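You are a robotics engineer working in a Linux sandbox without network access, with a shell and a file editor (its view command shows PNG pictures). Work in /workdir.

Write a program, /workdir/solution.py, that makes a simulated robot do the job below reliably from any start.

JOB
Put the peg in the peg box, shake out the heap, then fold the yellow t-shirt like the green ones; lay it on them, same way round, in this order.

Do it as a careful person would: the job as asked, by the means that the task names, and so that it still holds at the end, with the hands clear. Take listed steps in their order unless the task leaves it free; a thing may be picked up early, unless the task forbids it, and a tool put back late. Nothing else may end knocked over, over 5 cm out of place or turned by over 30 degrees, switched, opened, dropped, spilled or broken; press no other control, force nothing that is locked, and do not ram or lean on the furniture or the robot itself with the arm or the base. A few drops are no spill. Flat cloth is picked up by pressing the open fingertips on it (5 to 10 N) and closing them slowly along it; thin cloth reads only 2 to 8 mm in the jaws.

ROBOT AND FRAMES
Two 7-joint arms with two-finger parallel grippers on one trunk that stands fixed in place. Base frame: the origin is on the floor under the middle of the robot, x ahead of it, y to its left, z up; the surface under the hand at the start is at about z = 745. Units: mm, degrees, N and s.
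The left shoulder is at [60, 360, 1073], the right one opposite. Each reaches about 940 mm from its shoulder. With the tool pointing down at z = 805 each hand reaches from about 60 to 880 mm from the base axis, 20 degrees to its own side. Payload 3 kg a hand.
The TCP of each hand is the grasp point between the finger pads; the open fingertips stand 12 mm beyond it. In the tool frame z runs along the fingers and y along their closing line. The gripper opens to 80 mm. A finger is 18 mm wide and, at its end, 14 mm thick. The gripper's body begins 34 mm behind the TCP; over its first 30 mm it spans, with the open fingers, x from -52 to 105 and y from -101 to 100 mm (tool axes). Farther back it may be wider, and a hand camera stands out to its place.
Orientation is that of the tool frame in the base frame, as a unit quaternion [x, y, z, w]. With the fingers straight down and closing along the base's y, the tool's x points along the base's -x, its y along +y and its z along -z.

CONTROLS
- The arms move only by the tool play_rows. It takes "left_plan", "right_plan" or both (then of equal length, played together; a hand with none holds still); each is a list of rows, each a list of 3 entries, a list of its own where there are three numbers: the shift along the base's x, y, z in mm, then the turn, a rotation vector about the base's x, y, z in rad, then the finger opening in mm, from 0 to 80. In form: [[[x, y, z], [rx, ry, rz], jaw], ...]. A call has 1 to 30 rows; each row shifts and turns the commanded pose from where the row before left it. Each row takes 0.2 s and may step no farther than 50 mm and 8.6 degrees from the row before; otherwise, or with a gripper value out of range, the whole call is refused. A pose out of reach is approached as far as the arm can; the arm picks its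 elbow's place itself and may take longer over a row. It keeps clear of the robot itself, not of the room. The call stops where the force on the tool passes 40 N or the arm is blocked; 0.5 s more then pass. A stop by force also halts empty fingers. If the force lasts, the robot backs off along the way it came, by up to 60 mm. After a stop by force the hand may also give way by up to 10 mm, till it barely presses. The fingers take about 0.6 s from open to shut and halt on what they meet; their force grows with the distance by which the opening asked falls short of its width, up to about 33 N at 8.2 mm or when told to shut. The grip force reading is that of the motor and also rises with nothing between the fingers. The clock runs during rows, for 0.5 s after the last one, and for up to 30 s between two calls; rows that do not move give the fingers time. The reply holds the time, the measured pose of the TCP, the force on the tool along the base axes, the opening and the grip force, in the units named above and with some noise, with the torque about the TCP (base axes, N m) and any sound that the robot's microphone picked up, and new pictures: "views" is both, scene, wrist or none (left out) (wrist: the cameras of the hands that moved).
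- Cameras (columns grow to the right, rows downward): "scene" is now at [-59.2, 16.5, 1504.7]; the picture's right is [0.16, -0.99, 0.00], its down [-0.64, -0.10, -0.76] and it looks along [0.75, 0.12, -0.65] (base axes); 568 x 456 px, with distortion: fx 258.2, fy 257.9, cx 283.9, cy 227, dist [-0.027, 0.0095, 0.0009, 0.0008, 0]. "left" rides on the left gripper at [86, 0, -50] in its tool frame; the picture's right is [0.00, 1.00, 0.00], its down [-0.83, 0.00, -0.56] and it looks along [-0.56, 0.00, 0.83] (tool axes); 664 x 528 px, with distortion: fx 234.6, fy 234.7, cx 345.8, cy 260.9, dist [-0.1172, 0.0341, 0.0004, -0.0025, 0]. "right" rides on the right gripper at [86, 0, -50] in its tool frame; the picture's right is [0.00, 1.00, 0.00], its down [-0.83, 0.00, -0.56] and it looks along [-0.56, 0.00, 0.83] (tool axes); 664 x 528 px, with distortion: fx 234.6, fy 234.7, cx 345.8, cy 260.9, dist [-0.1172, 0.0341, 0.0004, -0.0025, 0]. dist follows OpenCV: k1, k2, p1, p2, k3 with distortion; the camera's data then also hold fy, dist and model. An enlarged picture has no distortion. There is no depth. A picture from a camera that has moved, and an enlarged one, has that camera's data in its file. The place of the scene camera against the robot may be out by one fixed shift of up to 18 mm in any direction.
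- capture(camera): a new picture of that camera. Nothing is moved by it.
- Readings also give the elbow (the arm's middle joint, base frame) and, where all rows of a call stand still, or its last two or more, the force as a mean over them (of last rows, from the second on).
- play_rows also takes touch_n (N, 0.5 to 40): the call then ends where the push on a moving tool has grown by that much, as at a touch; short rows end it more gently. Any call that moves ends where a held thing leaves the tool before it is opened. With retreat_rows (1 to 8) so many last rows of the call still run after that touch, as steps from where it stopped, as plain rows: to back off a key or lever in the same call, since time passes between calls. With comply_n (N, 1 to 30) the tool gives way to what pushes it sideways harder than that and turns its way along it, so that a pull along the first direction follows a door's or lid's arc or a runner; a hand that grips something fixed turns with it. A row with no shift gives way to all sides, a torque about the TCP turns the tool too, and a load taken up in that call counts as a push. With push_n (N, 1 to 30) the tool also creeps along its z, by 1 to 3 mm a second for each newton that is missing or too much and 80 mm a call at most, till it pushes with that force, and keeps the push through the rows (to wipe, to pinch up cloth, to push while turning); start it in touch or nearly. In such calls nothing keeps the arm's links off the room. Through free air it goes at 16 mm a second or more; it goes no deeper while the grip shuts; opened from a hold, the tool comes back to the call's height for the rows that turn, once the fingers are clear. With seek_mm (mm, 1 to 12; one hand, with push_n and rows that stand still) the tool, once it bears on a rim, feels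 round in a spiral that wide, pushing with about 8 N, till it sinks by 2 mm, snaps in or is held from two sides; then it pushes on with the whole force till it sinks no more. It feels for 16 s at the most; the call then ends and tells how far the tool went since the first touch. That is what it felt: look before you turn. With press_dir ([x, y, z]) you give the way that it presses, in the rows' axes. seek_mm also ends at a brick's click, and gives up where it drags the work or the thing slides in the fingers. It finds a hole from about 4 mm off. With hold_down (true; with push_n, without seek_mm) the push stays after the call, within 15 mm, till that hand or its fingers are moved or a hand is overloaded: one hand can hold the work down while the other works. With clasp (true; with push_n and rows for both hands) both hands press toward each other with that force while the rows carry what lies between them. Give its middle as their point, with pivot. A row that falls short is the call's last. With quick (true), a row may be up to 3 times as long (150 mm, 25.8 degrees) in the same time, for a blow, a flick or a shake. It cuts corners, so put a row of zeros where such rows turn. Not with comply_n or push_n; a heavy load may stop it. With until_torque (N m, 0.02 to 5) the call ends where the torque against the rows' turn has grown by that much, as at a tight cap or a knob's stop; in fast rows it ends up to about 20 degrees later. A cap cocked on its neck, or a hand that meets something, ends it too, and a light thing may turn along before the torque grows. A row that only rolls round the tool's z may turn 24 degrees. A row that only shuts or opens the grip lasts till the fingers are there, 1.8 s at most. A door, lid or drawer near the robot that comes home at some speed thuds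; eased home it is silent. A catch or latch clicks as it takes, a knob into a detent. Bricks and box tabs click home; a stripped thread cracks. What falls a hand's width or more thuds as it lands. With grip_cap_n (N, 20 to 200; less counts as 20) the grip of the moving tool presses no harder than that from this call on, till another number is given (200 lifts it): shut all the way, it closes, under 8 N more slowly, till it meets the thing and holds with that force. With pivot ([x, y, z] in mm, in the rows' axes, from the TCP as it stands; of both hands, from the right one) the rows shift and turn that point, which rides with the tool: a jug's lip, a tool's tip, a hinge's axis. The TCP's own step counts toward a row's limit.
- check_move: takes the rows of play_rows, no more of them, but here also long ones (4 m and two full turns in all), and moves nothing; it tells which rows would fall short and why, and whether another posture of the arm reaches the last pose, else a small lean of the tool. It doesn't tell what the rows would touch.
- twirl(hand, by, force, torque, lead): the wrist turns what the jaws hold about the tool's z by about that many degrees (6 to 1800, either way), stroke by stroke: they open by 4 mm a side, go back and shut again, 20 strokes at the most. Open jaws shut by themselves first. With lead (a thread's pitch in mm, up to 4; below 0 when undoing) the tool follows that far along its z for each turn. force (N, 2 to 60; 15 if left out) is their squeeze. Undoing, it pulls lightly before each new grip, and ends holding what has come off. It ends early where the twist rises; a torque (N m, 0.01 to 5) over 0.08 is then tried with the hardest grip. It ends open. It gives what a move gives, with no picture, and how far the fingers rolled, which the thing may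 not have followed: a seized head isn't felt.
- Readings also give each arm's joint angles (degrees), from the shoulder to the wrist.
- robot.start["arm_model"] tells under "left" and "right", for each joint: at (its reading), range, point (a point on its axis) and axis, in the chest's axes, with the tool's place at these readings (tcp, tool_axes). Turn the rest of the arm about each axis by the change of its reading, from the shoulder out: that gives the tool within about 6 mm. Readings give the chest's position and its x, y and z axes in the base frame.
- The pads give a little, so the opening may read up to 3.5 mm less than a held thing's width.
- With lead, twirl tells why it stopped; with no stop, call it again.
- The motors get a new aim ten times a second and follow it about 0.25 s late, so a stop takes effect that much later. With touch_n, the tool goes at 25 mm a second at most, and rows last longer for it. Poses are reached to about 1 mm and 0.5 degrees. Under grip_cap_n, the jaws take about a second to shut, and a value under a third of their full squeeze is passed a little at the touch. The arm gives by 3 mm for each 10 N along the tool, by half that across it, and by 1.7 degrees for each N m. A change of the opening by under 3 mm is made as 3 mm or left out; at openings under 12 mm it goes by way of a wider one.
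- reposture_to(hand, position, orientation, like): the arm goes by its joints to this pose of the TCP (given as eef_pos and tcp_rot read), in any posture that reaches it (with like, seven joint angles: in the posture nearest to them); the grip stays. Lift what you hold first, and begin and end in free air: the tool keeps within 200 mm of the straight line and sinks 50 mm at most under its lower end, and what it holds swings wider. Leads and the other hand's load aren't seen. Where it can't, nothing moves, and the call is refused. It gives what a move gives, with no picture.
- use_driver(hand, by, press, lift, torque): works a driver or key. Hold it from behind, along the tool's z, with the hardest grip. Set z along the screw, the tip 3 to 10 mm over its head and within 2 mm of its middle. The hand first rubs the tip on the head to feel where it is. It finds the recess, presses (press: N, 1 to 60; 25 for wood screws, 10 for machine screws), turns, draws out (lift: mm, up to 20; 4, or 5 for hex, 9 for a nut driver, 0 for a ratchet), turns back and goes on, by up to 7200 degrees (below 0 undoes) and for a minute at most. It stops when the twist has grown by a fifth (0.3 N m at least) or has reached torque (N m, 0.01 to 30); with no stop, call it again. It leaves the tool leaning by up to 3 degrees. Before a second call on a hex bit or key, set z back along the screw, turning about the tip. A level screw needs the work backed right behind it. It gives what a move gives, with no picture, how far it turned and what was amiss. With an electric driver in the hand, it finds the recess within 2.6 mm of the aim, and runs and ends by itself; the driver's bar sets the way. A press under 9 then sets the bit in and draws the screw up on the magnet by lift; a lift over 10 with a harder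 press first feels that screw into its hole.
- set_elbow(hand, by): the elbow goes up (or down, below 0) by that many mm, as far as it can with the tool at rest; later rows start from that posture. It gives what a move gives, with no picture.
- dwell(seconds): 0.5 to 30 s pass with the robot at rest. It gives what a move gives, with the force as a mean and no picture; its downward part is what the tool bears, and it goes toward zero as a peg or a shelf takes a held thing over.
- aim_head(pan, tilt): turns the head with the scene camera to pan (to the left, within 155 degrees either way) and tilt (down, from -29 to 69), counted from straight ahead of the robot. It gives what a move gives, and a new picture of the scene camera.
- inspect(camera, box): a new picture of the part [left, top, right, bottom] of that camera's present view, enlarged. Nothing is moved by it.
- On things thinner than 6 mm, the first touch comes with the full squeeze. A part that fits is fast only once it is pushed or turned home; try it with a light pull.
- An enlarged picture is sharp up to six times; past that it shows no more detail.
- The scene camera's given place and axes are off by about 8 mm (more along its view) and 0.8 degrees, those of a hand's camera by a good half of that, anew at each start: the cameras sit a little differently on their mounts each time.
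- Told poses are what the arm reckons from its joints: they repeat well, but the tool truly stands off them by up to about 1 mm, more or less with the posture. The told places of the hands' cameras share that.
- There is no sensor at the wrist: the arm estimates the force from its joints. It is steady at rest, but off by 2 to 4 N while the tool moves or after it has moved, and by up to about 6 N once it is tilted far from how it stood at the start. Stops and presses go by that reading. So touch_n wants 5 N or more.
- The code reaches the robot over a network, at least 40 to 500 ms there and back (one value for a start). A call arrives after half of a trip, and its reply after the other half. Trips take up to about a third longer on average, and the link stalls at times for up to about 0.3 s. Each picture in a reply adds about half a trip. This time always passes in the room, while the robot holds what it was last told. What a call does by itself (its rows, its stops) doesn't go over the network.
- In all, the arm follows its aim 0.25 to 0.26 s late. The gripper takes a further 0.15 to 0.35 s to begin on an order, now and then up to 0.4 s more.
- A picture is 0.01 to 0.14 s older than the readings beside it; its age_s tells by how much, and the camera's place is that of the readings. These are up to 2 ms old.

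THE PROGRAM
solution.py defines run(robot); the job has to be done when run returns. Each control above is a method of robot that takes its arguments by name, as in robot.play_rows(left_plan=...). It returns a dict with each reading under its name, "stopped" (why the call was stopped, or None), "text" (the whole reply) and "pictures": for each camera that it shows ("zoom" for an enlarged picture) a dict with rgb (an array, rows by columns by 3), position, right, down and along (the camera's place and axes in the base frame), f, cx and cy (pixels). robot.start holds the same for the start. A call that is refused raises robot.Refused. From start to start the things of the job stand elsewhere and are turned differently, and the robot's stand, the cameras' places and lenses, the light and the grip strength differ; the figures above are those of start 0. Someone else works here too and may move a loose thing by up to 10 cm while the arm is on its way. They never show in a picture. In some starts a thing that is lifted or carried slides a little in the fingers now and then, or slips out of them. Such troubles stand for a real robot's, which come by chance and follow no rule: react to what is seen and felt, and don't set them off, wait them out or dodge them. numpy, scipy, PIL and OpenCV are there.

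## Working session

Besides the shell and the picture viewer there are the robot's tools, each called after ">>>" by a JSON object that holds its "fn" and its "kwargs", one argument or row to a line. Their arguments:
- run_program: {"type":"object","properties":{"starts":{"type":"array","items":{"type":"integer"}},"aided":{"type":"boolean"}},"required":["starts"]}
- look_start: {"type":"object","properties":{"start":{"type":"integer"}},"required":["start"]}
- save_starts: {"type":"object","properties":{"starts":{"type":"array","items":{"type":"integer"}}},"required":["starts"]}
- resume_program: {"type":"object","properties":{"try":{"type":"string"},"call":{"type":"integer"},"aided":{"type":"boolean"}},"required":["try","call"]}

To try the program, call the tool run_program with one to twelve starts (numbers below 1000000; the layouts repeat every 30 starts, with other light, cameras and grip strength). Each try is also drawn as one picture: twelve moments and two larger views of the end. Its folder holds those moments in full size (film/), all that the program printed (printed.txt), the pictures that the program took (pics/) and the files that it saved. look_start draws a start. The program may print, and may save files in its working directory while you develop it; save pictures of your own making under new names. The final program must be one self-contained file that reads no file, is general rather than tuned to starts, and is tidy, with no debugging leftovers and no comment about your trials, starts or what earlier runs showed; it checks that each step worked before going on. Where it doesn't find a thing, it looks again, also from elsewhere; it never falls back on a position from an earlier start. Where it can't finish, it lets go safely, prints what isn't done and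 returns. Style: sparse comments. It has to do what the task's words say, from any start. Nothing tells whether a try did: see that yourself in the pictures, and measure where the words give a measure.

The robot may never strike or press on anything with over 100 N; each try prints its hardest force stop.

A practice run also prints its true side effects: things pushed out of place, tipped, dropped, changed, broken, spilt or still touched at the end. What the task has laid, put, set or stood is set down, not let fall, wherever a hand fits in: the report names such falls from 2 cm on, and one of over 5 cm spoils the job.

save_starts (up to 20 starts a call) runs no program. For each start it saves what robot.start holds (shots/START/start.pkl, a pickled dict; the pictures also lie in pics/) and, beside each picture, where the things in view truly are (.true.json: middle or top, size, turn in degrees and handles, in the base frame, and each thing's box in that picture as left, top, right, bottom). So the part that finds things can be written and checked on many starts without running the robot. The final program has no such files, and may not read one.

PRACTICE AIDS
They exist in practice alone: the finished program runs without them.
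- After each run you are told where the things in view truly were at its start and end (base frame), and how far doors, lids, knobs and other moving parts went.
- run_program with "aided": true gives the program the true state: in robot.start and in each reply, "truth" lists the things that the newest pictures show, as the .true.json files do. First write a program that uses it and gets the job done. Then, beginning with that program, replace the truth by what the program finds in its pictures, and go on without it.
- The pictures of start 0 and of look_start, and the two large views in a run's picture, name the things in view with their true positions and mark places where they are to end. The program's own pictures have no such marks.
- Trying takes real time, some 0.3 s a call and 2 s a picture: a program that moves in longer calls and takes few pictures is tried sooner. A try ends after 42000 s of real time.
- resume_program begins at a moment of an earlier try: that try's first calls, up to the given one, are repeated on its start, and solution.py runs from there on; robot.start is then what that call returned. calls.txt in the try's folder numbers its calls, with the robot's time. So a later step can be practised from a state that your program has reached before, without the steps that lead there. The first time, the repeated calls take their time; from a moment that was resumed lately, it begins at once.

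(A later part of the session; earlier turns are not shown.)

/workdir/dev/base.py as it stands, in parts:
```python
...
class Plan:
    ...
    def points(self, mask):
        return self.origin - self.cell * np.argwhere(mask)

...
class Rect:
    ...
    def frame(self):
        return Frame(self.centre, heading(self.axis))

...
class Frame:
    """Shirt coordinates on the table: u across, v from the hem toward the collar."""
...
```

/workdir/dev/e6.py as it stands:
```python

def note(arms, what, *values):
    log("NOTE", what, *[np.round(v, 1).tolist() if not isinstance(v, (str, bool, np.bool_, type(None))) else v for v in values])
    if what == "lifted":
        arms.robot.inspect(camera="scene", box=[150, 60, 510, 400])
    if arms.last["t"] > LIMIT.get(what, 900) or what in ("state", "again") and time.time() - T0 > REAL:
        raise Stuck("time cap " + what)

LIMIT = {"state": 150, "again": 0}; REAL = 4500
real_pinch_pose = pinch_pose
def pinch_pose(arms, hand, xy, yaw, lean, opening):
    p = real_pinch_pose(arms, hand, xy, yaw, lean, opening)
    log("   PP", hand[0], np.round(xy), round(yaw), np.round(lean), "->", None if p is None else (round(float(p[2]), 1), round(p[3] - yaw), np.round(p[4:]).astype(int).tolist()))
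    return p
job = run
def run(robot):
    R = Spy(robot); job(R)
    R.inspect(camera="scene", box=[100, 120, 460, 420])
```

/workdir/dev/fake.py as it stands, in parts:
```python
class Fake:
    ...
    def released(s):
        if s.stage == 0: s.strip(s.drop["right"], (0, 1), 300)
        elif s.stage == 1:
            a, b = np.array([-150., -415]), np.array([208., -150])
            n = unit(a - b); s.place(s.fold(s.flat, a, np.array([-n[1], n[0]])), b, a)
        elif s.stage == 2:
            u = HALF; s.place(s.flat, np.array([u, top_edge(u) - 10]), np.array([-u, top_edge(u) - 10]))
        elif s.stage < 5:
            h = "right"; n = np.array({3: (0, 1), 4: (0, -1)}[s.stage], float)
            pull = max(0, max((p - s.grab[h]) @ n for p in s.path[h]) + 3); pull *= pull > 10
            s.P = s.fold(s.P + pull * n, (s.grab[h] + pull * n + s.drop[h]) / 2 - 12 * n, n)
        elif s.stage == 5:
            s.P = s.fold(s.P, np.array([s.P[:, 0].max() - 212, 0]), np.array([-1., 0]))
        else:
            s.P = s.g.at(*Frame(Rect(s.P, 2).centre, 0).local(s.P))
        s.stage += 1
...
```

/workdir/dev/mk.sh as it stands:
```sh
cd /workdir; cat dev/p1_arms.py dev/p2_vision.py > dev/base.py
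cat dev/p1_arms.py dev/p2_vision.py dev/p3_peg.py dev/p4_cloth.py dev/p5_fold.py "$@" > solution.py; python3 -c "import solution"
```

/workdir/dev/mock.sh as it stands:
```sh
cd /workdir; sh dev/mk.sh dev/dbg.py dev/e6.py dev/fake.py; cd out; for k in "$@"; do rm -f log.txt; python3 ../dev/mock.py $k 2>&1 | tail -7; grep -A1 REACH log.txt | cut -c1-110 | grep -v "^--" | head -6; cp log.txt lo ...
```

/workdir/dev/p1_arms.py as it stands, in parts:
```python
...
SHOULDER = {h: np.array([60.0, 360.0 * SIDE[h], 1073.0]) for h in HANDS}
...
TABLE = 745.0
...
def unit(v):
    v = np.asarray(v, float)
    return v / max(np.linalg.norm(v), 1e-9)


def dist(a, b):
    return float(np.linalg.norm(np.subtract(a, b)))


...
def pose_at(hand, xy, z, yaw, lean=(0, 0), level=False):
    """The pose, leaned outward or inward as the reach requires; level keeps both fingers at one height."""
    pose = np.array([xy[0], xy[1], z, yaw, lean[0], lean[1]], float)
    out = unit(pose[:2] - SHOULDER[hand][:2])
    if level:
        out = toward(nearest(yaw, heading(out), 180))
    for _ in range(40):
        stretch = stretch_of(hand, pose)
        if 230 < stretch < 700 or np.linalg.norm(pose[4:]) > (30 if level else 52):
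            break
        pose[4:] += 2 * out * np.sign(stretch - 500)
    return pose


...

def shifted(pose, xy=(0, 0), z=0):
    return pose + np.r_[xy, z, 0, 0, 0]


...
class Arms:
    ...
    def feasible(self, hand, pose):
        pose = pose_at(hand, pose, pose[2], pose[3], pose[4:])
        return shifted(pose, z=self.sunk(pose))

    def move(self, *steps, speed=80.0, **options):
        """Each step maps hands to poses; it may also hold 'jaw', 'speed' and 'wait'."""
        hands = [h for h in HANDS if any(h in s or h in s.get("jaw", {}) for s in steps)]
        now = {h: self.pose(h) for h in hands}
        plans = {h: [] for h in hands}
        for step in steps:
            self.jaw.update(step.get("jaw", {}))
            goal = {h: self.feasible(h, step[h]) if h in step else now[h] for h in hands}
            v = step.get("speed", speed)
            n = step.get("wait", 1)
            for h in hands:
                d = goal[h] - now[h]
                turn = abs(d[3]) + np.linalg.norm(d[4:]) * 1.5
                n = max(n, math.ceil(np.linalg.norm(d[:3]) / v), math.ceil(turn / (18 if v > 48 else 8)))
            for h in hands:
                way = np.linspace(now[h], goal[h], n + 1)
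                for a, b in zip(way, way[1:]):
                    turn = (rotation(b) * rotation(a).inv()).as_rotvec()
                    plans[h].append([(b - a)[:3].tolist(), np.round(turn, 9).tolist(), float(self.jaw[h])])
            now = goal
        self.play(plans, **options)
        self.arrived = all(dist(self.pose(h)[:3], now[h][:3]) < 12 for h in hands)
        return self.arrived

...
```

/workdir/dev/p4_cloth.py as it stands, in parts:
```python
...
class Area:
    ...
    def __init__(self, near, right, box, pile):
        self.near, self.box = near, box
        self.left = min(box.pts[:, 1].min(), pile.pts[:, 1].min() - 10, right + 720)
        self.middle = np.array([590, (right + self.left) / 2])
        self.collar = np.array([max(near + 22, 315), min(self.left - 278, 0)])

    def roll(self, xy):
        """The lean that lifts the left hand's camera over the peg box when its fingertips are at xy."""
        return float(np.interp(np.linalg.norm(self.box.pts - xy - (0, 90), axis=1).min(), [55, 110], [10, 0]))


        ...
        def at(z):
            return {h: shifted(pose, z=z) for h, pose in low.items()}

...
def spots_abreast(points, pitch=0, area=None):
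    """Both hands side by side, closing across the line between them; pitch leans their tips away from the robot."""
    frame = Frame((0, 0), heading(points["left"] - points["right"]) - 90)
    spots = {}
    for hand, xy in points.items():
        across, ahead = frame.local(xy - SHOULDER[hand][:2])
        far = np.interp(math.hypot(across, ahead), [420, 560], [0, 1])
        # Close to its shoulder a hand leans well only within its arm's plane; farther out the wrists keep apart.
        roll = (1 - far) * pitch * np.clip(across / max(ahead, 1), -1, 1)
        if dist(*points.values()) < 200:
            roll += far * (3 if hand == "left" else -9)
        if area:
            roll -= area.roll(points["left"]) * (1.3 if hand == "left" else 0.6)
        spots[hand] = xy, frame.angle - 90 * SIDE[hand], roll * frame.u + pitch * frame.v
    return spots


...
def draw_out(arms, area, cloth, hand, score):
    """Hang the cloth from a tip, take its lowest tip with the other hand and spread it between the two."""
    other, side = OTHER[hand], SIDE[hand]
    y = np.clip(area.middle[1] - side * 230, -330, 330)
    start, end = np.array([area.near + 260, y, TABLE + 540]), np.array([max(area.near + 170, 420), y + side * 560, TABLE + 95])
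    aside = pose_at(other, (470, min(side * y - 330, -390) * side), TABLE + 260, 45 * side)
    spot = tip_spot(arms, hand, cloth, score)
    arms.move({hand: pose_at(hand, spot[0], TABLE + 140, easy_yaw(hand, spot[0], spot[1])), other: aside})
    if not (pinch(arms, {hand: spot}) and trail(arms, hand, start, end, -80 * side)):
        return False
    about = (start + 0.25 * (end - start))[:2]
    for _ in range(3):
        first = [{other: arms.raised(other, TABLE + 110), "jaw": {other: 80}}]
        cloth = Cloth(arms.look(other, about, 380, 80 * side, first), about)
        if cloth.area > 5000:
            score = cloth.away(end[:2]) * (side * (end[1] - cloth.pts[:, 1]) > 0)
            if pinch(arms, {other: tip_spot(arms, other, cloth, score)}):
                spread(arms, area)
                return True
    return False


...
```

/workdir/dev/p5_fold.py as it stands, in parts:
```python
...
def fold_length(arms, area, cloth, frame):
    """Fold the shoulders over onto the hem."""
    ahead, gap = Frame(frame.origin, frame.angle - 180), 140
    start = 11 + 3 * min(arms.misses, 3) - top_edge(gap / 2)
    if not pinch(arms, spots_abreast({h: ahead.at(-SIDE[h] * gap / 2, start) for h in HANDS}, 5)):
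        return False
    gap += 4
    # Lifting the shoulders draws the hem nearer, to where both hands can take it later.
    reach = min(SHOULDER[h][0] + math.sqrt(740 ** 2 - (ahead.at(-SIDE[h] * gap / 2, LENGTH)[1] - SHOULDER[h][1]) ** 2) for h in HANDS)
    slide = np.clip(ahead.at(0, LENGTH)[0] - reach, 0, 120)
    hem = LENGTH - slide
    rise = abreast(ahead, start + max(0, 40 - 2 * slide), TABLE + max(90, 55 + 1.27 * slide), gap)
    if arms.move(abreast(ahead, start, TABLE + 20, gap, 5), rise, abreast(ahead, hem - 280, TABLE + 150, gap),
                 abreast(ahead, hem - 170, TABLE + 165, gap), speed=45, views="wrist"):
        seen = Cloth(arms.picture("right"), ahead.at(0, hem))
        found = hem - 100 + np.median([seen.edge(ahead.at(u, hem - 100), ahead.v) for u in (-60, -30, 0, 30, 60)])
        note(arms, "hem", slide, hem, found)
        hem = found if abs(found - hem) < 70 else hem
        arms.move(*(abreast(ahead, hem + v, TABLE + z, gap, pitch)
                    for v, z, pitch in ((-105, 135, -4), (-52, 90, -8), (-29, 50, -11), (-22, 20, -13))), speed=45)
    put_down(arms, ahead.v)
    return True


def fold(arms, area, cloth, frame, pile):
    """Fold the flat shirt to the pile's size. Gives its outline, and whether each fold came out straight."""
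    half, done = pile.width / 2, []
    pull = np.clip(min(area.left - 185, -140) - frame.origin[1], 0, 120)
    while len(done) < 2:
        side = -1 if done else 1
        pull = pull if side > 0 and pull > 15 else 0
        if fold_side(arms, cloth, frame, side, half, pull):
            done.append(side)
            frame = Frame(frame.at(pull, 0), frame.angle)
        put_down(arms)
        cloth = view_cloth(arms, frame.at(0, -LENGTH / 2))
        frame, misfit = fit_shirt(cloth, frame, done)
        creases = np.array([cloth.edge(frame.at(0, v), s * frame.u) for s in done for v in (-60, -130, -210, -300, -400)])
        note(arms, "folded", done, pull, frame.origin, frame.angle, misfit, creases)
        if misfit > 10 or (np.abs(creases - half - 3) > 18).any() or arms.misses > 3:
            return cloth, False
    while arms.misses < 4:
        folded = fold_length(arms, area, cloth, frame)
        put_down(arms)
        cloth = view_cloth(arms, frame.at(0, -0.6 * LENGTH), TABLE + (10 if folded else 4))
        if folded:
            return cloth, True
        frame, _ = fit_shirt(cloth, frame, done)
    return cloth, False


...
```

```bash
cd /workdir; python3 - <<'E'
s=open('dev/p1_arms.py').read()
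s=s.replace("230 < stretch < 700","228 < stretch < 706")
s=s.replace('''def shifted(pose''','''def within(hand, xy, reach):
    """The point, drawn toward the shoulder where it lies farther off than that."""
    out = xy - SHOULDER[hand][:2]
    return SHOULDER[hand][:2] + min(reach, np.linalg.norm(out)) * unit(out)


def shifted(pose''')
open('dev/p1_arms.py','w').write(s)
s=open('dev/p4_cloth.py').read()
s=s.replace("min(self.left - 278, 0)","min(self.left - 278, -55)")
s=s.replace("[55, 110], [10, 0]","[45, 90], [9, 0]")
s=s.replace('''        if dist(*points.values()) < 200:
            roll += far * (3 if hand == "left" else -9)
        if area:
            roll -= area.roll(points["left"]) * (1.3 if hand == "left" else 0.6)
''','''        close, lift = dist(*points.values()) < 200, area.roll(points["left"]) if area else 0
        roll += close * far * 3 - lift if hand == "left" else -close * (far * 9 + lift / 3)
''')
s=s.replace('''    y = np.clip(area.middle[1] - side * 230, -330, 330)
    start, end = np.array([area.near + 260, y, TABLE + 540]),''','''    x, y = within(hand, np.array([area.near + 260, max(area.middle[1] - side * 230, -330)]), 840)
    start, end = np.array([x, y, TABLE + 540]),''')
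open('dev/p4_cloth.py','w').write(s)
s=open('dev/p5_fold.py').read()
s=s.replace("740 ** 2","728 ** 2")
s=s.replace('''    pull = np.clip(min(area.left - 185, -140) - frame.origin[1], 0, 120)
''','''    # The left hand must reach the right sleeve afterwards.
    short = dist(frame.at(-235, -105), SHOULDER["left"][:2]) - 815
    pull = min(short, area.left - 183 - frame.origin[1], 120)
''')
s=s.replace("frame = Frame(frame.at(pull, 0), frame.angle)","frame = Frame(frame.at(side * 8 + pull, 0), frame.angle)")
open('dev/p5_fold.py','w').write(s)
s=open('dev/fake.py').read().replace("+ 3); pull *= pull > 10","+ 17); pull *= pull > 18").replace("/ 2 - 12 * n","/ 2 - (12 - 7 * (pull > 0)) * n")
open('dev/fake.py','w').write(s)
E
sh dev/mock.sh $(seq 0 29) | grep -v END; for k in $(seq 0 29); do echo -n "$k:$(grep -c 'NOTE stacked' out/log$k.txt) "; grep PP out/log$k.txt | sed 's/\.\([] ]\)/\1/g; s/   PP //; s/\[ */[/g' | tr -s ' ' | grep -v "(7[0-9.]*, 0, " | tr '\n' ';'; done; echo; for k in 9 27; do grep PP out/log$k.txt | sed 's/\.\([] ]\)/\1/g; s/   PP //; s/\[ */[/g' | tr -s ' ' | tail -6 | tr '\n' ';'; echo; done
```

```text
   REACH right [543. 405. 826.] 713
#49 +5 t=126.2 [stack/carry/put_down/let_go]   rows=4 | l [532. 558.] 889.2 o=50.0 F=[0. 0. 0.] q=[4, 0, 0, 11
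   REACH right [ 334. -225.  857.] 215
#39 +4 t=104.2 [do_job/fold/fold_length]  views=wrist rows=9 | l [469. -80.] 922.5 o=3.0 F=[0. 0. 0.] q=[29, -
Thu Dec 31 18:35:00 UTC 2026
0:1 1:1 2:1 l [624 144] -126 [5 7] -> (759.0, 10, [4, 8]);3:1 4:1 5:1 6:1 7:1 8:1 9:1 l [624 -66] -126 [5 7] -> (759.0, 10, [4, 8]);10:1 11:1 l [624 136] -126 [5 7] -> (759.0, 10, [4, 8]);12:1 13:1 14:1 15:1 16:1 l [624 142] -126 [5 7] -> (759.0, 10, [4, 8]);17:1 18:1 19:1 l [624 142] -126 [5 7] -> (759.0, 10, [4, 8]);20:1 l [624 -57] -126 [5 7] -> (759.0, 10, [4, 8]);21:1 l [624 138] -126 [5 7] -> (759.0, 10, [4, 8]);22:1 23:1 24:1 l [624 38] -126 [5 7] -> (759.0, 10, [4, 8]);25:1 26:1 l [624 144] -126 [3 4] -> (758.4, 20, [1, 4]);27:1 l [634 36] -127 [2 3] -> (758.3, 20, [1, 4]);28:1 29:1 
l [418 -395] -60 [6 -10] -> (759.9, 0, [9, -16]);r [702 -315] 0 [0 0] -> (757.7, 0, [0, 0]);l [334 -93] -90 [5 -3] -> (761.1, 0, [5, -3]);r [334 -233] 90 [5 2] -> (759.4, 0, [2, 1]);l [620 -93] -90 [-10 6] -> (765.1, 0, [-10, 6]);r [620 -233] 90 [-10 12] -> (765.8, 0, [-10, 12]);
l [473 -332] -60 [6 -10] -> (759.3, 0, [6, -10]);r [758 -252] 0 [0 0] -> (757.7, 0, [0, 0]);l [390 -29] -90 [5 -4] -> (761.2, 0, [5, -4]);r [390 -169] 90 [5 3] -> (761.1, 0, [5, 3]);l [666 -29] -90 [-10 1] -> (764.4, 0, [-10, 1]);r [666 -169] 90 [-10 10] -> (765.7, 0, [-10, 10]);
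```

```bash
cd /workdir; python3 - <<'E'
s=open('dev/p1_arms.py').read()
if 'way[1:-1]' not in s:
    s=s.replace('''                way = np.linspace(now[h], goal[h], n + 1)
''','''                way = list(np.linspace(now[h], goal[h], n + 1))
                if v <= 48:
                    way[1:-1] = [self.feasible(h, pose) for pose in way[1:-1]]
''')
open('dev/p1_arms.py','w').write(s)
E
sh dev/mock.sh 9 20 0; tail -4 solution.py
```

```text
END 9 129.8
END 20 129.2
END 0 129.6
   REACH right [543. 405. 826.] 713
#49 +5 t=126.2 [stack/carry/put_down/let_go]   rows=4 | l [532. 558.] 889.2 o=50.0 F=[0. 0. 0.] q=[4, 0, 0, 11
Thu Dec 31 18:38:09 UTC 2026
job = run
def run(robot):
    R = Spy(robot); job(R)
    R.inspect(camera="scene", box=[100, 120, 460, 420])
```

>>> {"fn": "run_program", "kwargs": {
  "starts": [129,140,125,147,120,134,121,122,128,136,146,145],
  "aided": true
}}

```text
start 129: the program ran to its end; ended at 175 s after 60 calls; force stops 0; side effects: none; picture: runs/014_start129/film.png
truly, at the start (base frame, mm): peg middle [650.0, 216.0, 763.0], turned 92.0 degrees; peg pot top [635.0, 67.0, 759.0], turned -90.0 degrees; yellow t-shirt middle [673.0, -548.0, 777.0], its own corners (two of the hem, then the upper outer ends) [[595.0, -563.0, 746.0], [666.0, -546.0, 746.0], [735.0, -640.0, 746.0], [609.0, -479.0, 746.0]], the middle of its top edge [759.0, -560.0, 750.0], 21% lying open; peg box middle [635.0, 67.0, 777.0], turned -90.0 degrees; small board middle [635.0, 115.0, 750.0], turned -90.0 degrees; folded green t-shirt middle [407.0, 144.0, 776.0], turned -92.0 degrees; folded green t-shirt middle [417.0, 145.0, 755.0], turned -95.0 degrees; red-checked towel middle [770.0, 336.0, 771.0], its own corners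 [[755.0, 316.0, 746.0], [873.0, 299.0, 752.0], [746.0, 293.0, 794.0], [638.0, 304.0, 754.0]], 16% lying open
truly, at the end (base frame, mm): peg middle [638.0, 68.0, 767.0], turned 49.0 degrees; peg pot top [635.0, 67.0, 759.0], turned -90.0 degrees; yellow t-shirt middle [429.0, -610.0, 770.0], its own corners (two of the hem, then the upper outer ends) [[406.0, -562.0, 775.0], [427.0, -619.0, 791.0], [395.0, -530.0, 769.0], [441.0, -450.0, 749.0]], the middle of its top edge [411.0, -496.0, 753.0], 22% lying open; red-checked towel middle [770.0, 336.0, 771.0], its own corners [[755.0, 316.0, 746.0], [873.0, 299.0, 752.0], [746.0, 293.0, 794.0], [638.0, 304.0, 754.0]], 16% lying open; folded green t-shirt middle [407.0, 144.0, 776.0], turned -92.0 degrees; folded green t-shirt middle [417.0, 145.0, 755.0], turned -95.0 degrees; small board middle [635.0, 115.0, 750.0], turned -90.0 degrees; peg box middle [635.0, 67.0, 777.0], turned -90.0 degrees
Not done: shake out the heap, fold the t-shirt, lay it on the green ones (time cap state).

start 140: the program ran to its end; ended at 166 s after 49 calls; force stops 0; side effects: none; picture: runs/014_start140/film.png
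truly, at the start (base frame, mm): peg middle [641.0, 203.0, 763.0], turned 26.0 degrees; peg pot top [644.0, 68.0, 759.0], turned -93.0 degrees; yellow t-shirt middle [771.0, -561.0, 777.0], its own corners (two of the hem, then the upper outer ends) [[692.0, -558.0, 746.0], [765.0, -557.0, 746.0], [811.0, -664.0, 746.0], [724.0, -479.0, 746.0]], the middle of its top edge [852.0, -591.0, 750.0], 21% lying open; folded green t-shirt middle [405.0, 186.0, 776.0], turned -85.0 degrees; folded green t-shirt middle [417.0, 193.0, 755.0], turned -88.0 degrees; peg box middle [644.0, 68.0, 777.0], turned -93.0 degrees; small board middle [647.0, 116.0, 750.0], turned -93.0 degrees
truly, at the end (base frame, mm): peg middle [644.0, 66.0, 767.0], turned -50.0 degrees; peg pot top [644.0, 68.0, 759.0], turned -93.0 degrees; yellow t-shirt middle [675.0, -303.0, 760.0], its own corners (two of the hem, then the upper outer ends) [[579.0, -456.0, 756.0], [614.0, -459.0, 746.0], [737.0, -129.0, 753.0], [745.0, -133.0, 758.0]], the middle of its top edge [544.0, -209.0, 747.0], 34% lying open; folded green t-shirt middle [405.0, 186.0, 776.0], turned -85.0 degrees; folded green t-shirt middle [417.0, 193.0, 755.0], turned -88.0 degrees; red-checked towel middle [770.0, 336.0, 771.0], its own corners [[755.0, 316.0, 746.0], [873.0, 299.0, 752.0], [746.0, 293.0, 794.0], [638.0, 304.0, 754.0]], 16% lying open; small board middle [647.0, 116.0, 750.0], turned -93.0 degrees; peg box middle [644.0, 68.0, 777.0], turned -93.0 degrees
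Not done: shake out the heap, fold the t-shirt, lay it on the green ones (time cap state).

start 125: the program ran to its end; ended at 182 s after 44 calls; force stops 0; side effects: none; picture: runs/014_start125/film.png
truly, at the start (base frame, mm): peg middle [684.0, 222.0, 763.0], turned 166.0 degrees; peg pot top [685.0, 117.0, 759.0], turned -90.0 degrees; yellow t-shirt middle [802.0, -498.0, 777.0], its own corners (two of the hem, then the upper outer ends) [[726.0, -520.0, 746.0], [795.0, -496.0, 746.0], [872.0, -584.0, 746.0], [732.0, -435.0, 746.0]], the middle of its top edge [889.0, -502.0, 750.0], 21% lying open; peg box middle [685.0, 117.0, 777.0], turned -90.0 degrees; folded green t-shirt middle [442.0, 209.0, 776.0], turned -86.0 degrees; small board middle [685.0, 165.0, 750.0], turned -90.0 degrees; folded green t-shirt middle [454.0, 216.0, 755.0], turned -88.0 degrees
truly, at the end (base frame, mm): peg middle [683.0, 120.0, 767.0], turned 133.0 degrees; peg pot top [685.0, 117.0, 759.0], turned -90.0 degrees; yellow t-shirt middle [514.0, -216.0, 748.0], its own corners (two of the hem, then the upper outer ends) [[736.0, -52.0, 757.0], [740.0, -370.0, 753.0], [403.0, -457.0, 751.0], [404.0, 22.0, 756.0]], the middle of its top edge [320.0, -216.0, 747.0], 99% lying open; folded green t-shirt middle [442.0, 209.0, 776.0], turned -86.0 degrees; folded green t-shirt middle [454.0, 216.0, 755.0], turned -88.0 degrees; small board middle [685.0, 165.0, 750.0], turned -90.0 degrees; red-checked towel middle [820.0, 386.0, 771.0], its own corners [[805.0, 366.0, 746.0], [923.0, 349.0, 752.0], [796.0, 343.0, 794.0], [688.0, 354.0, 754.0]], 16% lying open; peg box middle [685.0, 117.0, 777.0], turned -90.0 degrees
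Not done: shake out the heap, fold the t-shirt, lay it on the green ones (time cap state).

start 147: the program ran to its end; ended at 144 s after 41 calls; force stops 0; side effects: none; picture: runs/014_start147/film.png
truly, at the start (base frame, mm): peg middle [696.0, 324.0, 763.0], turned -65.0 degrees; peg pot top [751.0, 169.0, 759.0], turned -87.0 degrees; yellow t-shirt middle [830.0, -441.0, 777.0], its own corners (two of the hem, then the upper outer ends) [[752.0, -457.0, 746.0], [823.0, -439.0, 746.0], [893.0, -532.0, 746.0], [764.0, -373.0, 746.0]], the middle of its top edge [916.0, -451.0, 750.0], 21% lying open; folded green t-shirt middle [509.0, 277.0, 776.0], turned -85.0 degrees; peg box middle [751.0, 169.0, 777.0], turned -87.0 degrees; folded green t-shirt middle [521.0, 284.0, 755.0], turned -88.0 degrees; small board middle [749.0, 217.0, 750.0], turned -87.0 degrees
truly, at the end (base frame, mm): peg middle [755.0, 169.0, 767.0], turned -44.0 degrees; peg pot top [751.0, 169.0, 759.0], turned -87.0 degrees; yellow t-shirt middle [555.0, -125.0, 749.0], its own corners (two of the hem, then the upper outer ends) [[767.0, -37.0, 759.0], [783.0, -274.0, 748.0], [448.0, -351.0, 757.0], [479.0, -91.0, 754.0]], the middle of its top edge [356.0, -110.0, 747.0], 86% lying open; folded green t-shirt middle [509.0, 277.0, 776.0], turned -85.0 degrees; folded green t-shirt middle [521.0, 284.0, 755.0], turned -88.0 degrees; small board middle [749.0, 216.0, 750.0], turned -87.0 degrees; peg box middle [751.0, 169.0, 777.0], turned -87.0 degrees; red-checked towel middle [870.0, 437.0, 771.0], its own corners [[855.0, 416.0, 746.0], [972.0, 399.0, 752.0], [846.0, 393.0, 794.0], [738.0, 405.0, 754.0]], 16% lying open
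Not done: fold the t-shirt, lay it on the green ones (time cap again).

start 120: the program ran to its end; ended at 145 s after 47 calls; force stops 0; side effects: none; picture: runs/014_start120/film.png
truly, at the start (base frame, mm): peg middle [657.0, 488.0, 763.0], turned 9.0 degrees; peg pot top [685.0, 367.0, 759.0], turned -90.0 degrees; yellow t-shirt middle [844.0, -253.0, 777.0], its own corners (two of the hem, then the upper outer ends) [[767.0, -232.0, 746.0], [839.0, -247.0, 746.0], [859.0, -362.0, 746.0], [817.0, -162.0, 746.0]], the middle of its top edge [916.0, -301.0, 750.0], 20% lying open; folded green t-shirt middle [444.0, 469.0, 776.0], turned -80.0 degrees; peg box middle [685.0, 367.0, 777.0], turned -90.0 degrees; folded green t-shirt middle [455.0, 481.0, 755.0], turned -82.0 degrees; small board middle [685.0, 415.0, 750.0], turned -90.0 degrees
truly, at the end (base frame, mm): peg middle [689.0, 364.0, 767.0], turned -50.0 degrees; peg pot top [685.0, 367.0, 759.0], turned -90.0 degrees; yellow t-shirt middle [530.0, -65.0, 750.0], its own corners (two of the hem, then the upper outer ends) [[749.0, 31.0, 755.0], [759.0, -208.0, 753.0], [436.0, -254.0, 746.0], [451.0, -22.0, 754.0]], the middle of its top edge [330.0, -49.0, 747.0], 83% lying open; folded green t-shirt middle [444.0, 469.0, 776.0], turned -80.0 degrees; folded green t-shirt middle [455.0, 481.0, 755.0], turned -82.0 degrees; peg box middle [685.0, 367.0, 777.0], turned -90.0 degrees; small board middle [685.0, 415.0, 750.0], turned -90.0 degrees
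Not done: fold the t-shirt, lay it on the green ones (time cap again).

start 134: the program ran to its end; ended at 130 s after 41 calls; force stops 0; side effects: none; picture: runs/014_start134/film.png
truly, at the start (base frame, mm): peg middle [597.0, 519.0, 763.0], turned 123.0 degrees; peg pot top [631.0, 367.0, 759.0], turned -90.0 degrees; yellow t-shirt middle [765.0, -211.0, 777.0], its own corners (two of the hem, then the upper outer ends) [[686.0, -208.0, 746.0], [759.0, -207.0, 746.0], [804.0, -314.0, 746.0], [718.0, -129.0, 746.0]], the middle of its top edge [846.0, -242.0, 750.0], 21% lying open; peg box middle [631.0, 367.0, 777.0], turned -90.0 degrees; folded green t-shirt middle [393.0, 455.0, 776.0], turned -88.0 degrees; folded green t-shirt middle [403.0, 460.0, 755.0], turned -90.0 degrees; small board middle [631.0, 415.0, 750.0], turned -90.0 degrees
truly, at the end (base frame, mm): peg middle [630.0, 369.0, 767.0], turned 131.0 degrees; peg pot top [632.0, 367.0, 759.0], turned -90.0 degrees; yellow t-shirt middle [520.0, -63.0, 750.0], its own corners (two of the hem, then the upper outer ends) [[732.0, -3.0, 763.0], [753.0, -201.0, 751.0], [419.0, -285.0, 761.0], [439.0, 13.0, 790.0]], the middle of its top edge [323.0, -47.0, 747.0], 80% lying open; peg box middle [632.0, 367.0, 777.0], turned -90.0 degrees; folded green t-shirt middle [393.0, 455.0, 776.0], turned -88.0 degrees; small board middle [632.0, 415.0, 750.0], turned -90.0 degrees; folded green t-shirt middle [403.0, 460.0, 755.0], turned -90.0 degrees; red-checked towel middle [770.0, 636.0, 771.0], its own corners [[755.0, 616.0, 746.0], [873.0, 599.0, 752.0], [746.0, 593.0, 794.0], [638.0, 604.0, 754.0]], 16% lying open
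Not done: fold the t-shirt, lay it on the green ones (time cap again).

start 121: the program ran to its end; ended at 119 s after 41 calls; force stops 0; side effects: none; picture: runs/014_start121/film.png
truly, at the start (base frame, mm): peg middle [644.0, 435.0, 763.0], turned 93.0 degrees; peg pot top [685.0, 317.0, 759.0], turned -90.0 degrees; yellow t-shirt middle [773.0, -251.0, 777.0], its own corners (two of the hem, then the upper outer ends) [[698.0, -276.0, 746.0], [766.0, -249.0, 746.0], [847.0, -333.0, 746.0], [700.0, -191.0, 746.0]], the middle of its top edge [860.0, -250.0, 750.0], 20% lying open; folded green t-shirt middle [448.0, 397.0, 776.0], turned -97.0 degrees; peg box middle [685.0, 317.0, 777.0], turned -90.0 degrees; folded green t-shirt middle [458.0, 394.0, 755.0], turned -100.0 degrees; small board middle [685.0, 365.0, 750.0], turned -90.0 degrees
truly, at the end (base frame, mm): peg middle [685.0, 320.0, 767.0], turned 131.0 degrees; peg pot top [685.0, 317.0, 759.0], turned -90.0 degrees; yellow t-shirt middle [521.0, -63.0, 750.0], its own corners (two of the hem, then the upper outer ends) [[737.0, 13.0, 755.0], [746.0, -192.0, 760.0], [415.0, -288.0, 755.0], [397.0, 53.0, 767.0]], the middle of its top edge [324.0, -49.0, 747.0], 80% lying open; folded green t-shirt middle [448.0, 397.0, 776.0], turned -97.0 degrees; folded green t-shirt middle [458.0, 394.0, 755.0], turned -100.0 degrees; peg box middle [685.0, 317.0, 777.0], turned -90.0 degrees; small board middle [685.0, 365.0, 750.0], turned -90.0 degrees; red-checked towel middle [820.0, 586.0, 771.0], its own corners [[805.0, 566.0, 746.0], [922.0, 549.0, 752.0], [796.0, 543.0, 794.0], [688.0, 554.0, 754.0]], 16% lying open
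Not done: fold the t-shirt, lay it on the green ones (time cap again).

start 122: the program ran to its end; ended at 162 s after 41 calls; force stops 0; side effects: none; picture: runs/014_start122/film.png
truly, at the start (base frame, mm): peg middle [652.0, 407.0, 763.0], turned 66.0 degrees; peg pot top [635.0, 267.0, 759.0], turned -90.0 degrees; yellow t-shirt middle [779.0, -361.0, 777.0], its own corners (two of the hem, then the upper outer ends) [[701.0, -372.0, 746.0], [772.0, -358.0, 746.0], [837.0, -456.0, 746.0], [718.0, -289.0, 746.0]], the middle of its top edge [865.0, -377.0, 750.0], 21% lying open; peg box middle [635.0, 267.0, 777.0], turned -90.0 degrees; folded green t-shirt middle [370.0, 368.0, 776.0], turned -87.0 degrees; small board middle [635.0, 315.0, 750.0], turned -90.0 degrees; folded green t-shirt middle [381.0, 374.0, 755.0], turned -90.0 degrees
truly, at the end (base frame, mm): peg middle [636.0, 267.0, 767.0], turned 49.0 degrees; peg pot top [635.0, 267.0, 759.0], turned -90.0 degrees; yellow t-shirt middle [522.0, -79.0, 750.0], its own corners (two of the hem, then the upper outer ends) [[739.0, -8.0, 763.0], [750.0, -203.0, 758.0], [420.0, -304.0, 752.0], [455.0, -22.0, 762.0]], the middle of its top edge [323.0, -64.0, 747.0], 79% lying open; folded green t-shirt middle [370.0, 368.0, 776.0], turned -87.0 degrees; peg box middle [635.0, 267.0, 777.0], turned -90.0 degrees; folded green t-shirt middle [381.0, 374.0, 755.0], turned -90.0 degrees; small board middle [635.0, 315.0, 750.0], turned -90.0 degrees; red-checked towel middle [770.0, 536.0, 771.0], its own corners [[755.0, 516.0, 746.0], [872.0, 499.0, 752.0], [746.0, 493.0, 794.0], [638.0, 504.0, 754.0]], 16% lying open
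Not done: fold the t-shirt, lay it on the green ones (time cap again).

start 128: the program ran to its end; ended at 190 s after 55 calls; force stops 0; side effects: none; picture: runs/014_start128/film.png
truly, at the start (base frame, mm): peg middle [638.0, 435.0, 763.0], turned -10.0 degrees; peg pot top [649.0, 317.0, 759.0], turned -85.0 degrees; yellow t-shirt middle [746.0, -299.0, 777.0], its own corners (two of the hem, then the upper outer ends) [[668.0, -311.0, 746.0], [739.0, -296.0, 746.0], [805.0, -393.0, 746.0], [684.0, -228.0, 746.0]], the middle of its top edge [832.0, -313.0, 750.0], 21% lying open; peg box middle [649.0, 317.0, 777.0], turned -85.0 degrees; small board middle [645.0, 365.0, 750.0], turned -85.0 degrees; folded green t-shirt middle [394.0, 381.0, 776.0], turned -82.0 degrees; folded green t-shirt middle [405.0, 391.0, 755.0], turned -84.0 degrees
truly, at the end (base frame, mm): peg middle [651.0, 320.0, 767.0], turned -43.0 degrees; peg pot top [651.0, 315.0, 759.0], turned -85.0 degrees; yellow t-shirt middle [525.0, -42.0, 753.0], its own corners (two of the hem, then the upper outer ends) [[745.0, -31.0, 763.0], [746.0, -73.0, 763.0], [410.0, -11.0, 775.0], [429.0, -67.0, 757.0]], the middle of its top edge [328.0, -53.0, 747.0], 46% lying open; folded green t-shirt middle [394.0, 381.0, 776.0], turned -82.0 degrees; folded green t-shirt middle [405.0, 391.0, 755.0], turned -84.0 degrees; peg box middle [651.0, 315.0, 777.0], turned -85.0 degrees; small board middle [645.0, 365.0, 750.0], turned -85.0 degrees; red-checked towel middle [770.0, 586.0, 771.0], its own corners [[755.0, 566.0, 746.0], [872.0, 549.0, 752.0], [746.0, 543.0, 794.0], [638.0, 554.0, 754.0]], 16% lying open
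Not done: fold the t-shirt, lay it on the green ones (time cap again).

start 136: the program ran to its end; ended at 175 s after 48 calls; force stops 1, the hardest at 40 N; side effects: none; picture: runs/014_start136/film.png
truly, at the start (base frame, mm): peg middle [635.0, 385.0, 763.0], turned -15.0 degrees; peg pot top [635.0, 267.0, 759.0], turned -90.0 degrees; yellow t-shirt middle [713.0, -329.0, 777.0], its own corners (two of the hem, then the upper outer ends) [[634.0, -333.0, 746.0], [706.0, -326.0, 746.0], [762.0, -429.0, 746.0], [659.0, -252.0, 746.0]], the middle of its top edge [797.0, -353.0, 750.0], 21% lying open; peg box middle [635.0, 267.0, 777.0], turned -90.0 degrees; small board middle [635.0, 315.0, 750.0], turned -90.0 degrees; folded green t-shirt middle [407.0, 366.0, 776.0], turned -94.0 degrees; folded green t-shirt middle [417.0, 365.0, 755.0], turned -97.0 degrees
truly, at the end (base frame, mm): peg middle [639.0, 265.0, 767.0], turned -49.0 degrees; peg pot top [635.0, 267.0, 759.0], turned -90.0 degrees; yellow t-shirt middle [527.0, -66.0, 753.0], its own corners (two of the hem, then the upper outer ends) [[749.0, -58.0, 756.0], [746.0, -102.0, 768.0], [418.0, -30.0, 777.0], [435.0, -108.0, 756.0]], the middle of its top edge [332.0, -67.0, 747.0], 45% lying open; folded green t-shirt middle [407.0, 366.0, 776.0], turned -94.0 degrees; folded green t-shirt middle [417.0, 365.0, 755.0], turned -97.0 degrees; peg box middle [635.0, 267.0, 777.0], turned -90.0 degrees; small board middle [635.0, 315.0, 750.0], turned -90.0 degrees; red-checked towel middle [770.0, 536.0, 771.0], its own corners [[755.0, 516.0, 746.0], [872.0, 499.0, 752.0], [746.0, 493.0, 794.0], [638.0, 504.0, 754.0]], 16% lying open
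Not done: fold the t-shirt, lay it on the green ones (time cap again).

start 146: the program ran to its end; ended at 143 s after 41 calls; force stops 0; side effects: none; picture: runs/014_start146/film.png
truly, at the start (base frame, mm): peg middle [703.0, 455.0, 759.0], turned 129.0 degrees; peg pot top [753.0, 268.0, 759.0], turned -89.0 degrees; yellow t-shirt middle [814.0, -335.0, 777.0], its own corners (two of the hem, then the upper outer ends) [[736.0, -349.0, 746.0], [807.0, -332.0, 746.0], [874.0, -428.0, 746.0], [751.0, -265.0, 746.0]], the middle of its top edge [900.0, -348.0, 750.0], 20% lying open; folded green t-shirt middle [497.0, 334.0, 776.0], turned -94.0 degrees; peg box middle [753.0, 268.0, 777.0], turned -89.0 degrees; folded green t-shirt middle [507.0, 333.0, 755.0], turned -96.0 degrees; small board middle [752.0, 316.0, 750.0], turned -89.0 degrees; red-checked towel middle [870.0, 537.0, 771.0], its own corners [[855.0, 516.0, 746.0], [972.0, 499.0, 752.0], [846.0, 493.0, 794.0], [738.0, 505.0, 754.0]], 16% lying open
truly, at the end (base frame, mm): peg middle [754.0, 271.0, 767.0], turned 133.0 degrees; peg pot top [752.0, 269.0, 759.0], turned -89.0 degrees; yellow t-shirt middle [550.0, -75.0, 750.0], its own corners (two of the hem, then the upper outer ends) [[763.0, -5.0, 760.0], [784.0, -205.0, 751.0], [448.0, -303.0, 752.0], [449.0, 32.0, 788.0]], the middle of its top edge [353.0, -64.0, 747.0], 81% lying open; folded green t-shirt middle [497.0, 334.0, 776.0], turned -94.0 degrees; folded green t-shirt middle [507.0, 333.0, 755.0], turned -96.0 degrees; peg box middle [752.0, 269.0, 777.0], turned -89.0 degrees; small board middle [752.0, 316.0, 750.0], turned -89.0 degrees
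Not done: fold the t-shirt, lay it on the green ones (time cap again).

start 145: the program ran to its end; ended at 137 s after 47 calls; force stops 0; side effects: none; picture: runs/014_start145/film.png
truly, at the start (base frame, mm): peg middle [662.0, 220.0, 763.0], turned -169.0 degrees; peg pot top [685.0, 117.0, 759.0], turned -90.0 degrees; yellow t-shirt middle [797.0, -488.0, 777.0], its own corners (two of the hem, then the upper outer ends) [[723.0, -519.0, 746.0], [789.0, -487.0, 746.0], [876.0, -565.0, 746.0], [720.0, -434.0, 746.0]], the middle of its top edge [883.0, -482.0, 750.0], 21% lying open; folded green t-shirt middle [455.0, 183.0, 776.0], turned -92.0 degrees; folded green t-shirt middle [465.0, 183.0, 755.0], turned -95.0 degrees; peg box middle [685.0, 117.0, 777.0], turned -90.0 degrees; small board middle [685.0, 165.0, 750.0], turned -90.0 degrees
truly, at the end (base frame, mm): peg middle [683.0, 120.0, 767.0], turned 134.0 degrees; peg pot top [683.0, 116.0, 759.0], turned -91.0 degrees; yellow t-shirt middle [516.0, -144.0, 750.0], its own corners (two of the hem, then the upper outer ends) [[737.0, -72.0, 763.0], [736.0, -281.0, 751.0], [407.0, -368.0, 754.0], [449.0, -72.0, 775.0]], the middle of its top edge [320.0, -125.0, 747.0], 82% lying open; folded green t-shirt middle [455.0, 183.0, 776.0], turned -92.0 degrees; folded green t-shirt middle [465.0, 183.0, 755.0], turned -95.0 degrees; small board middle [685.0, 165.0, 750.0], turned -90.0 degrees; red-checked towel middle [820.0, 386.0, 771.0], its own corners [[805.0, 366.0, 746.0], [923.0, 349.0, 752.0], [796.0, 343.0, 794.0], [688.0, 354.0, 754.0]], 16% lying open; peg box middle [683.0, 116.0, 777.0], turned -91.0 degrees
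Not done: fold the t-shirt, lay it on the green ones (time cap again).
```

```bash
cd /workdir && ls && wc -l dev/*.py && ls runs | tail -30
```

```text
dev
out
pics
runs
shots
solution.py
start0
   502 dev/base.py
     1 dev/d1.py
     1 dev/d2.py
    33 dev/dbg.py
    29 dev/e1.py
    58 dev/e2.py
   173 dev/e3.py
    21 dev/e4.py
    44 dev/e5.py
    18 dev/e6.py
    93 dev/fake.py
    30 dev/k1.py
    36 dev/mock.py
   207 dev/p1_arms.py
   295 dev/p2_vision.py
    66 dev/p3_peg.py
   259 dev/p4_cloth.py
   352 dev/p4_old.py
   196 dev/p5_fold.py
    19 dev/pv.py
    15 dev/sheet.py
    22 dev/t1.py
    25 dev/t10.py
    15 dev/t11.py
     6 dev/t12.py
    11 dev/t13.py
    23 dev/t2.py
    13 dev/t3.py
    15 dev/t4.py
    16 dev/t5.py
    18 dev/t6.py
    16 dev/t7.py
    16 dev/t8.py
    19 dev/t9.py
    18 dev/v1.py
    12 dev/v2.py
  2693 total
009_start86
009_start87
010_start61
011_start62
012_start102
012_start104
012_start106
012_start116
012_start117
012_start90
012_start91
012_start92
012_start93
012_start95
012_start98
012_start99
013_start20
013_start9
014_start120
014_start121
014_start122
014_start125
014_start128
014_start129
014_start134
014_start136
014_start140
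014_start145
014_start146
014_start147
```

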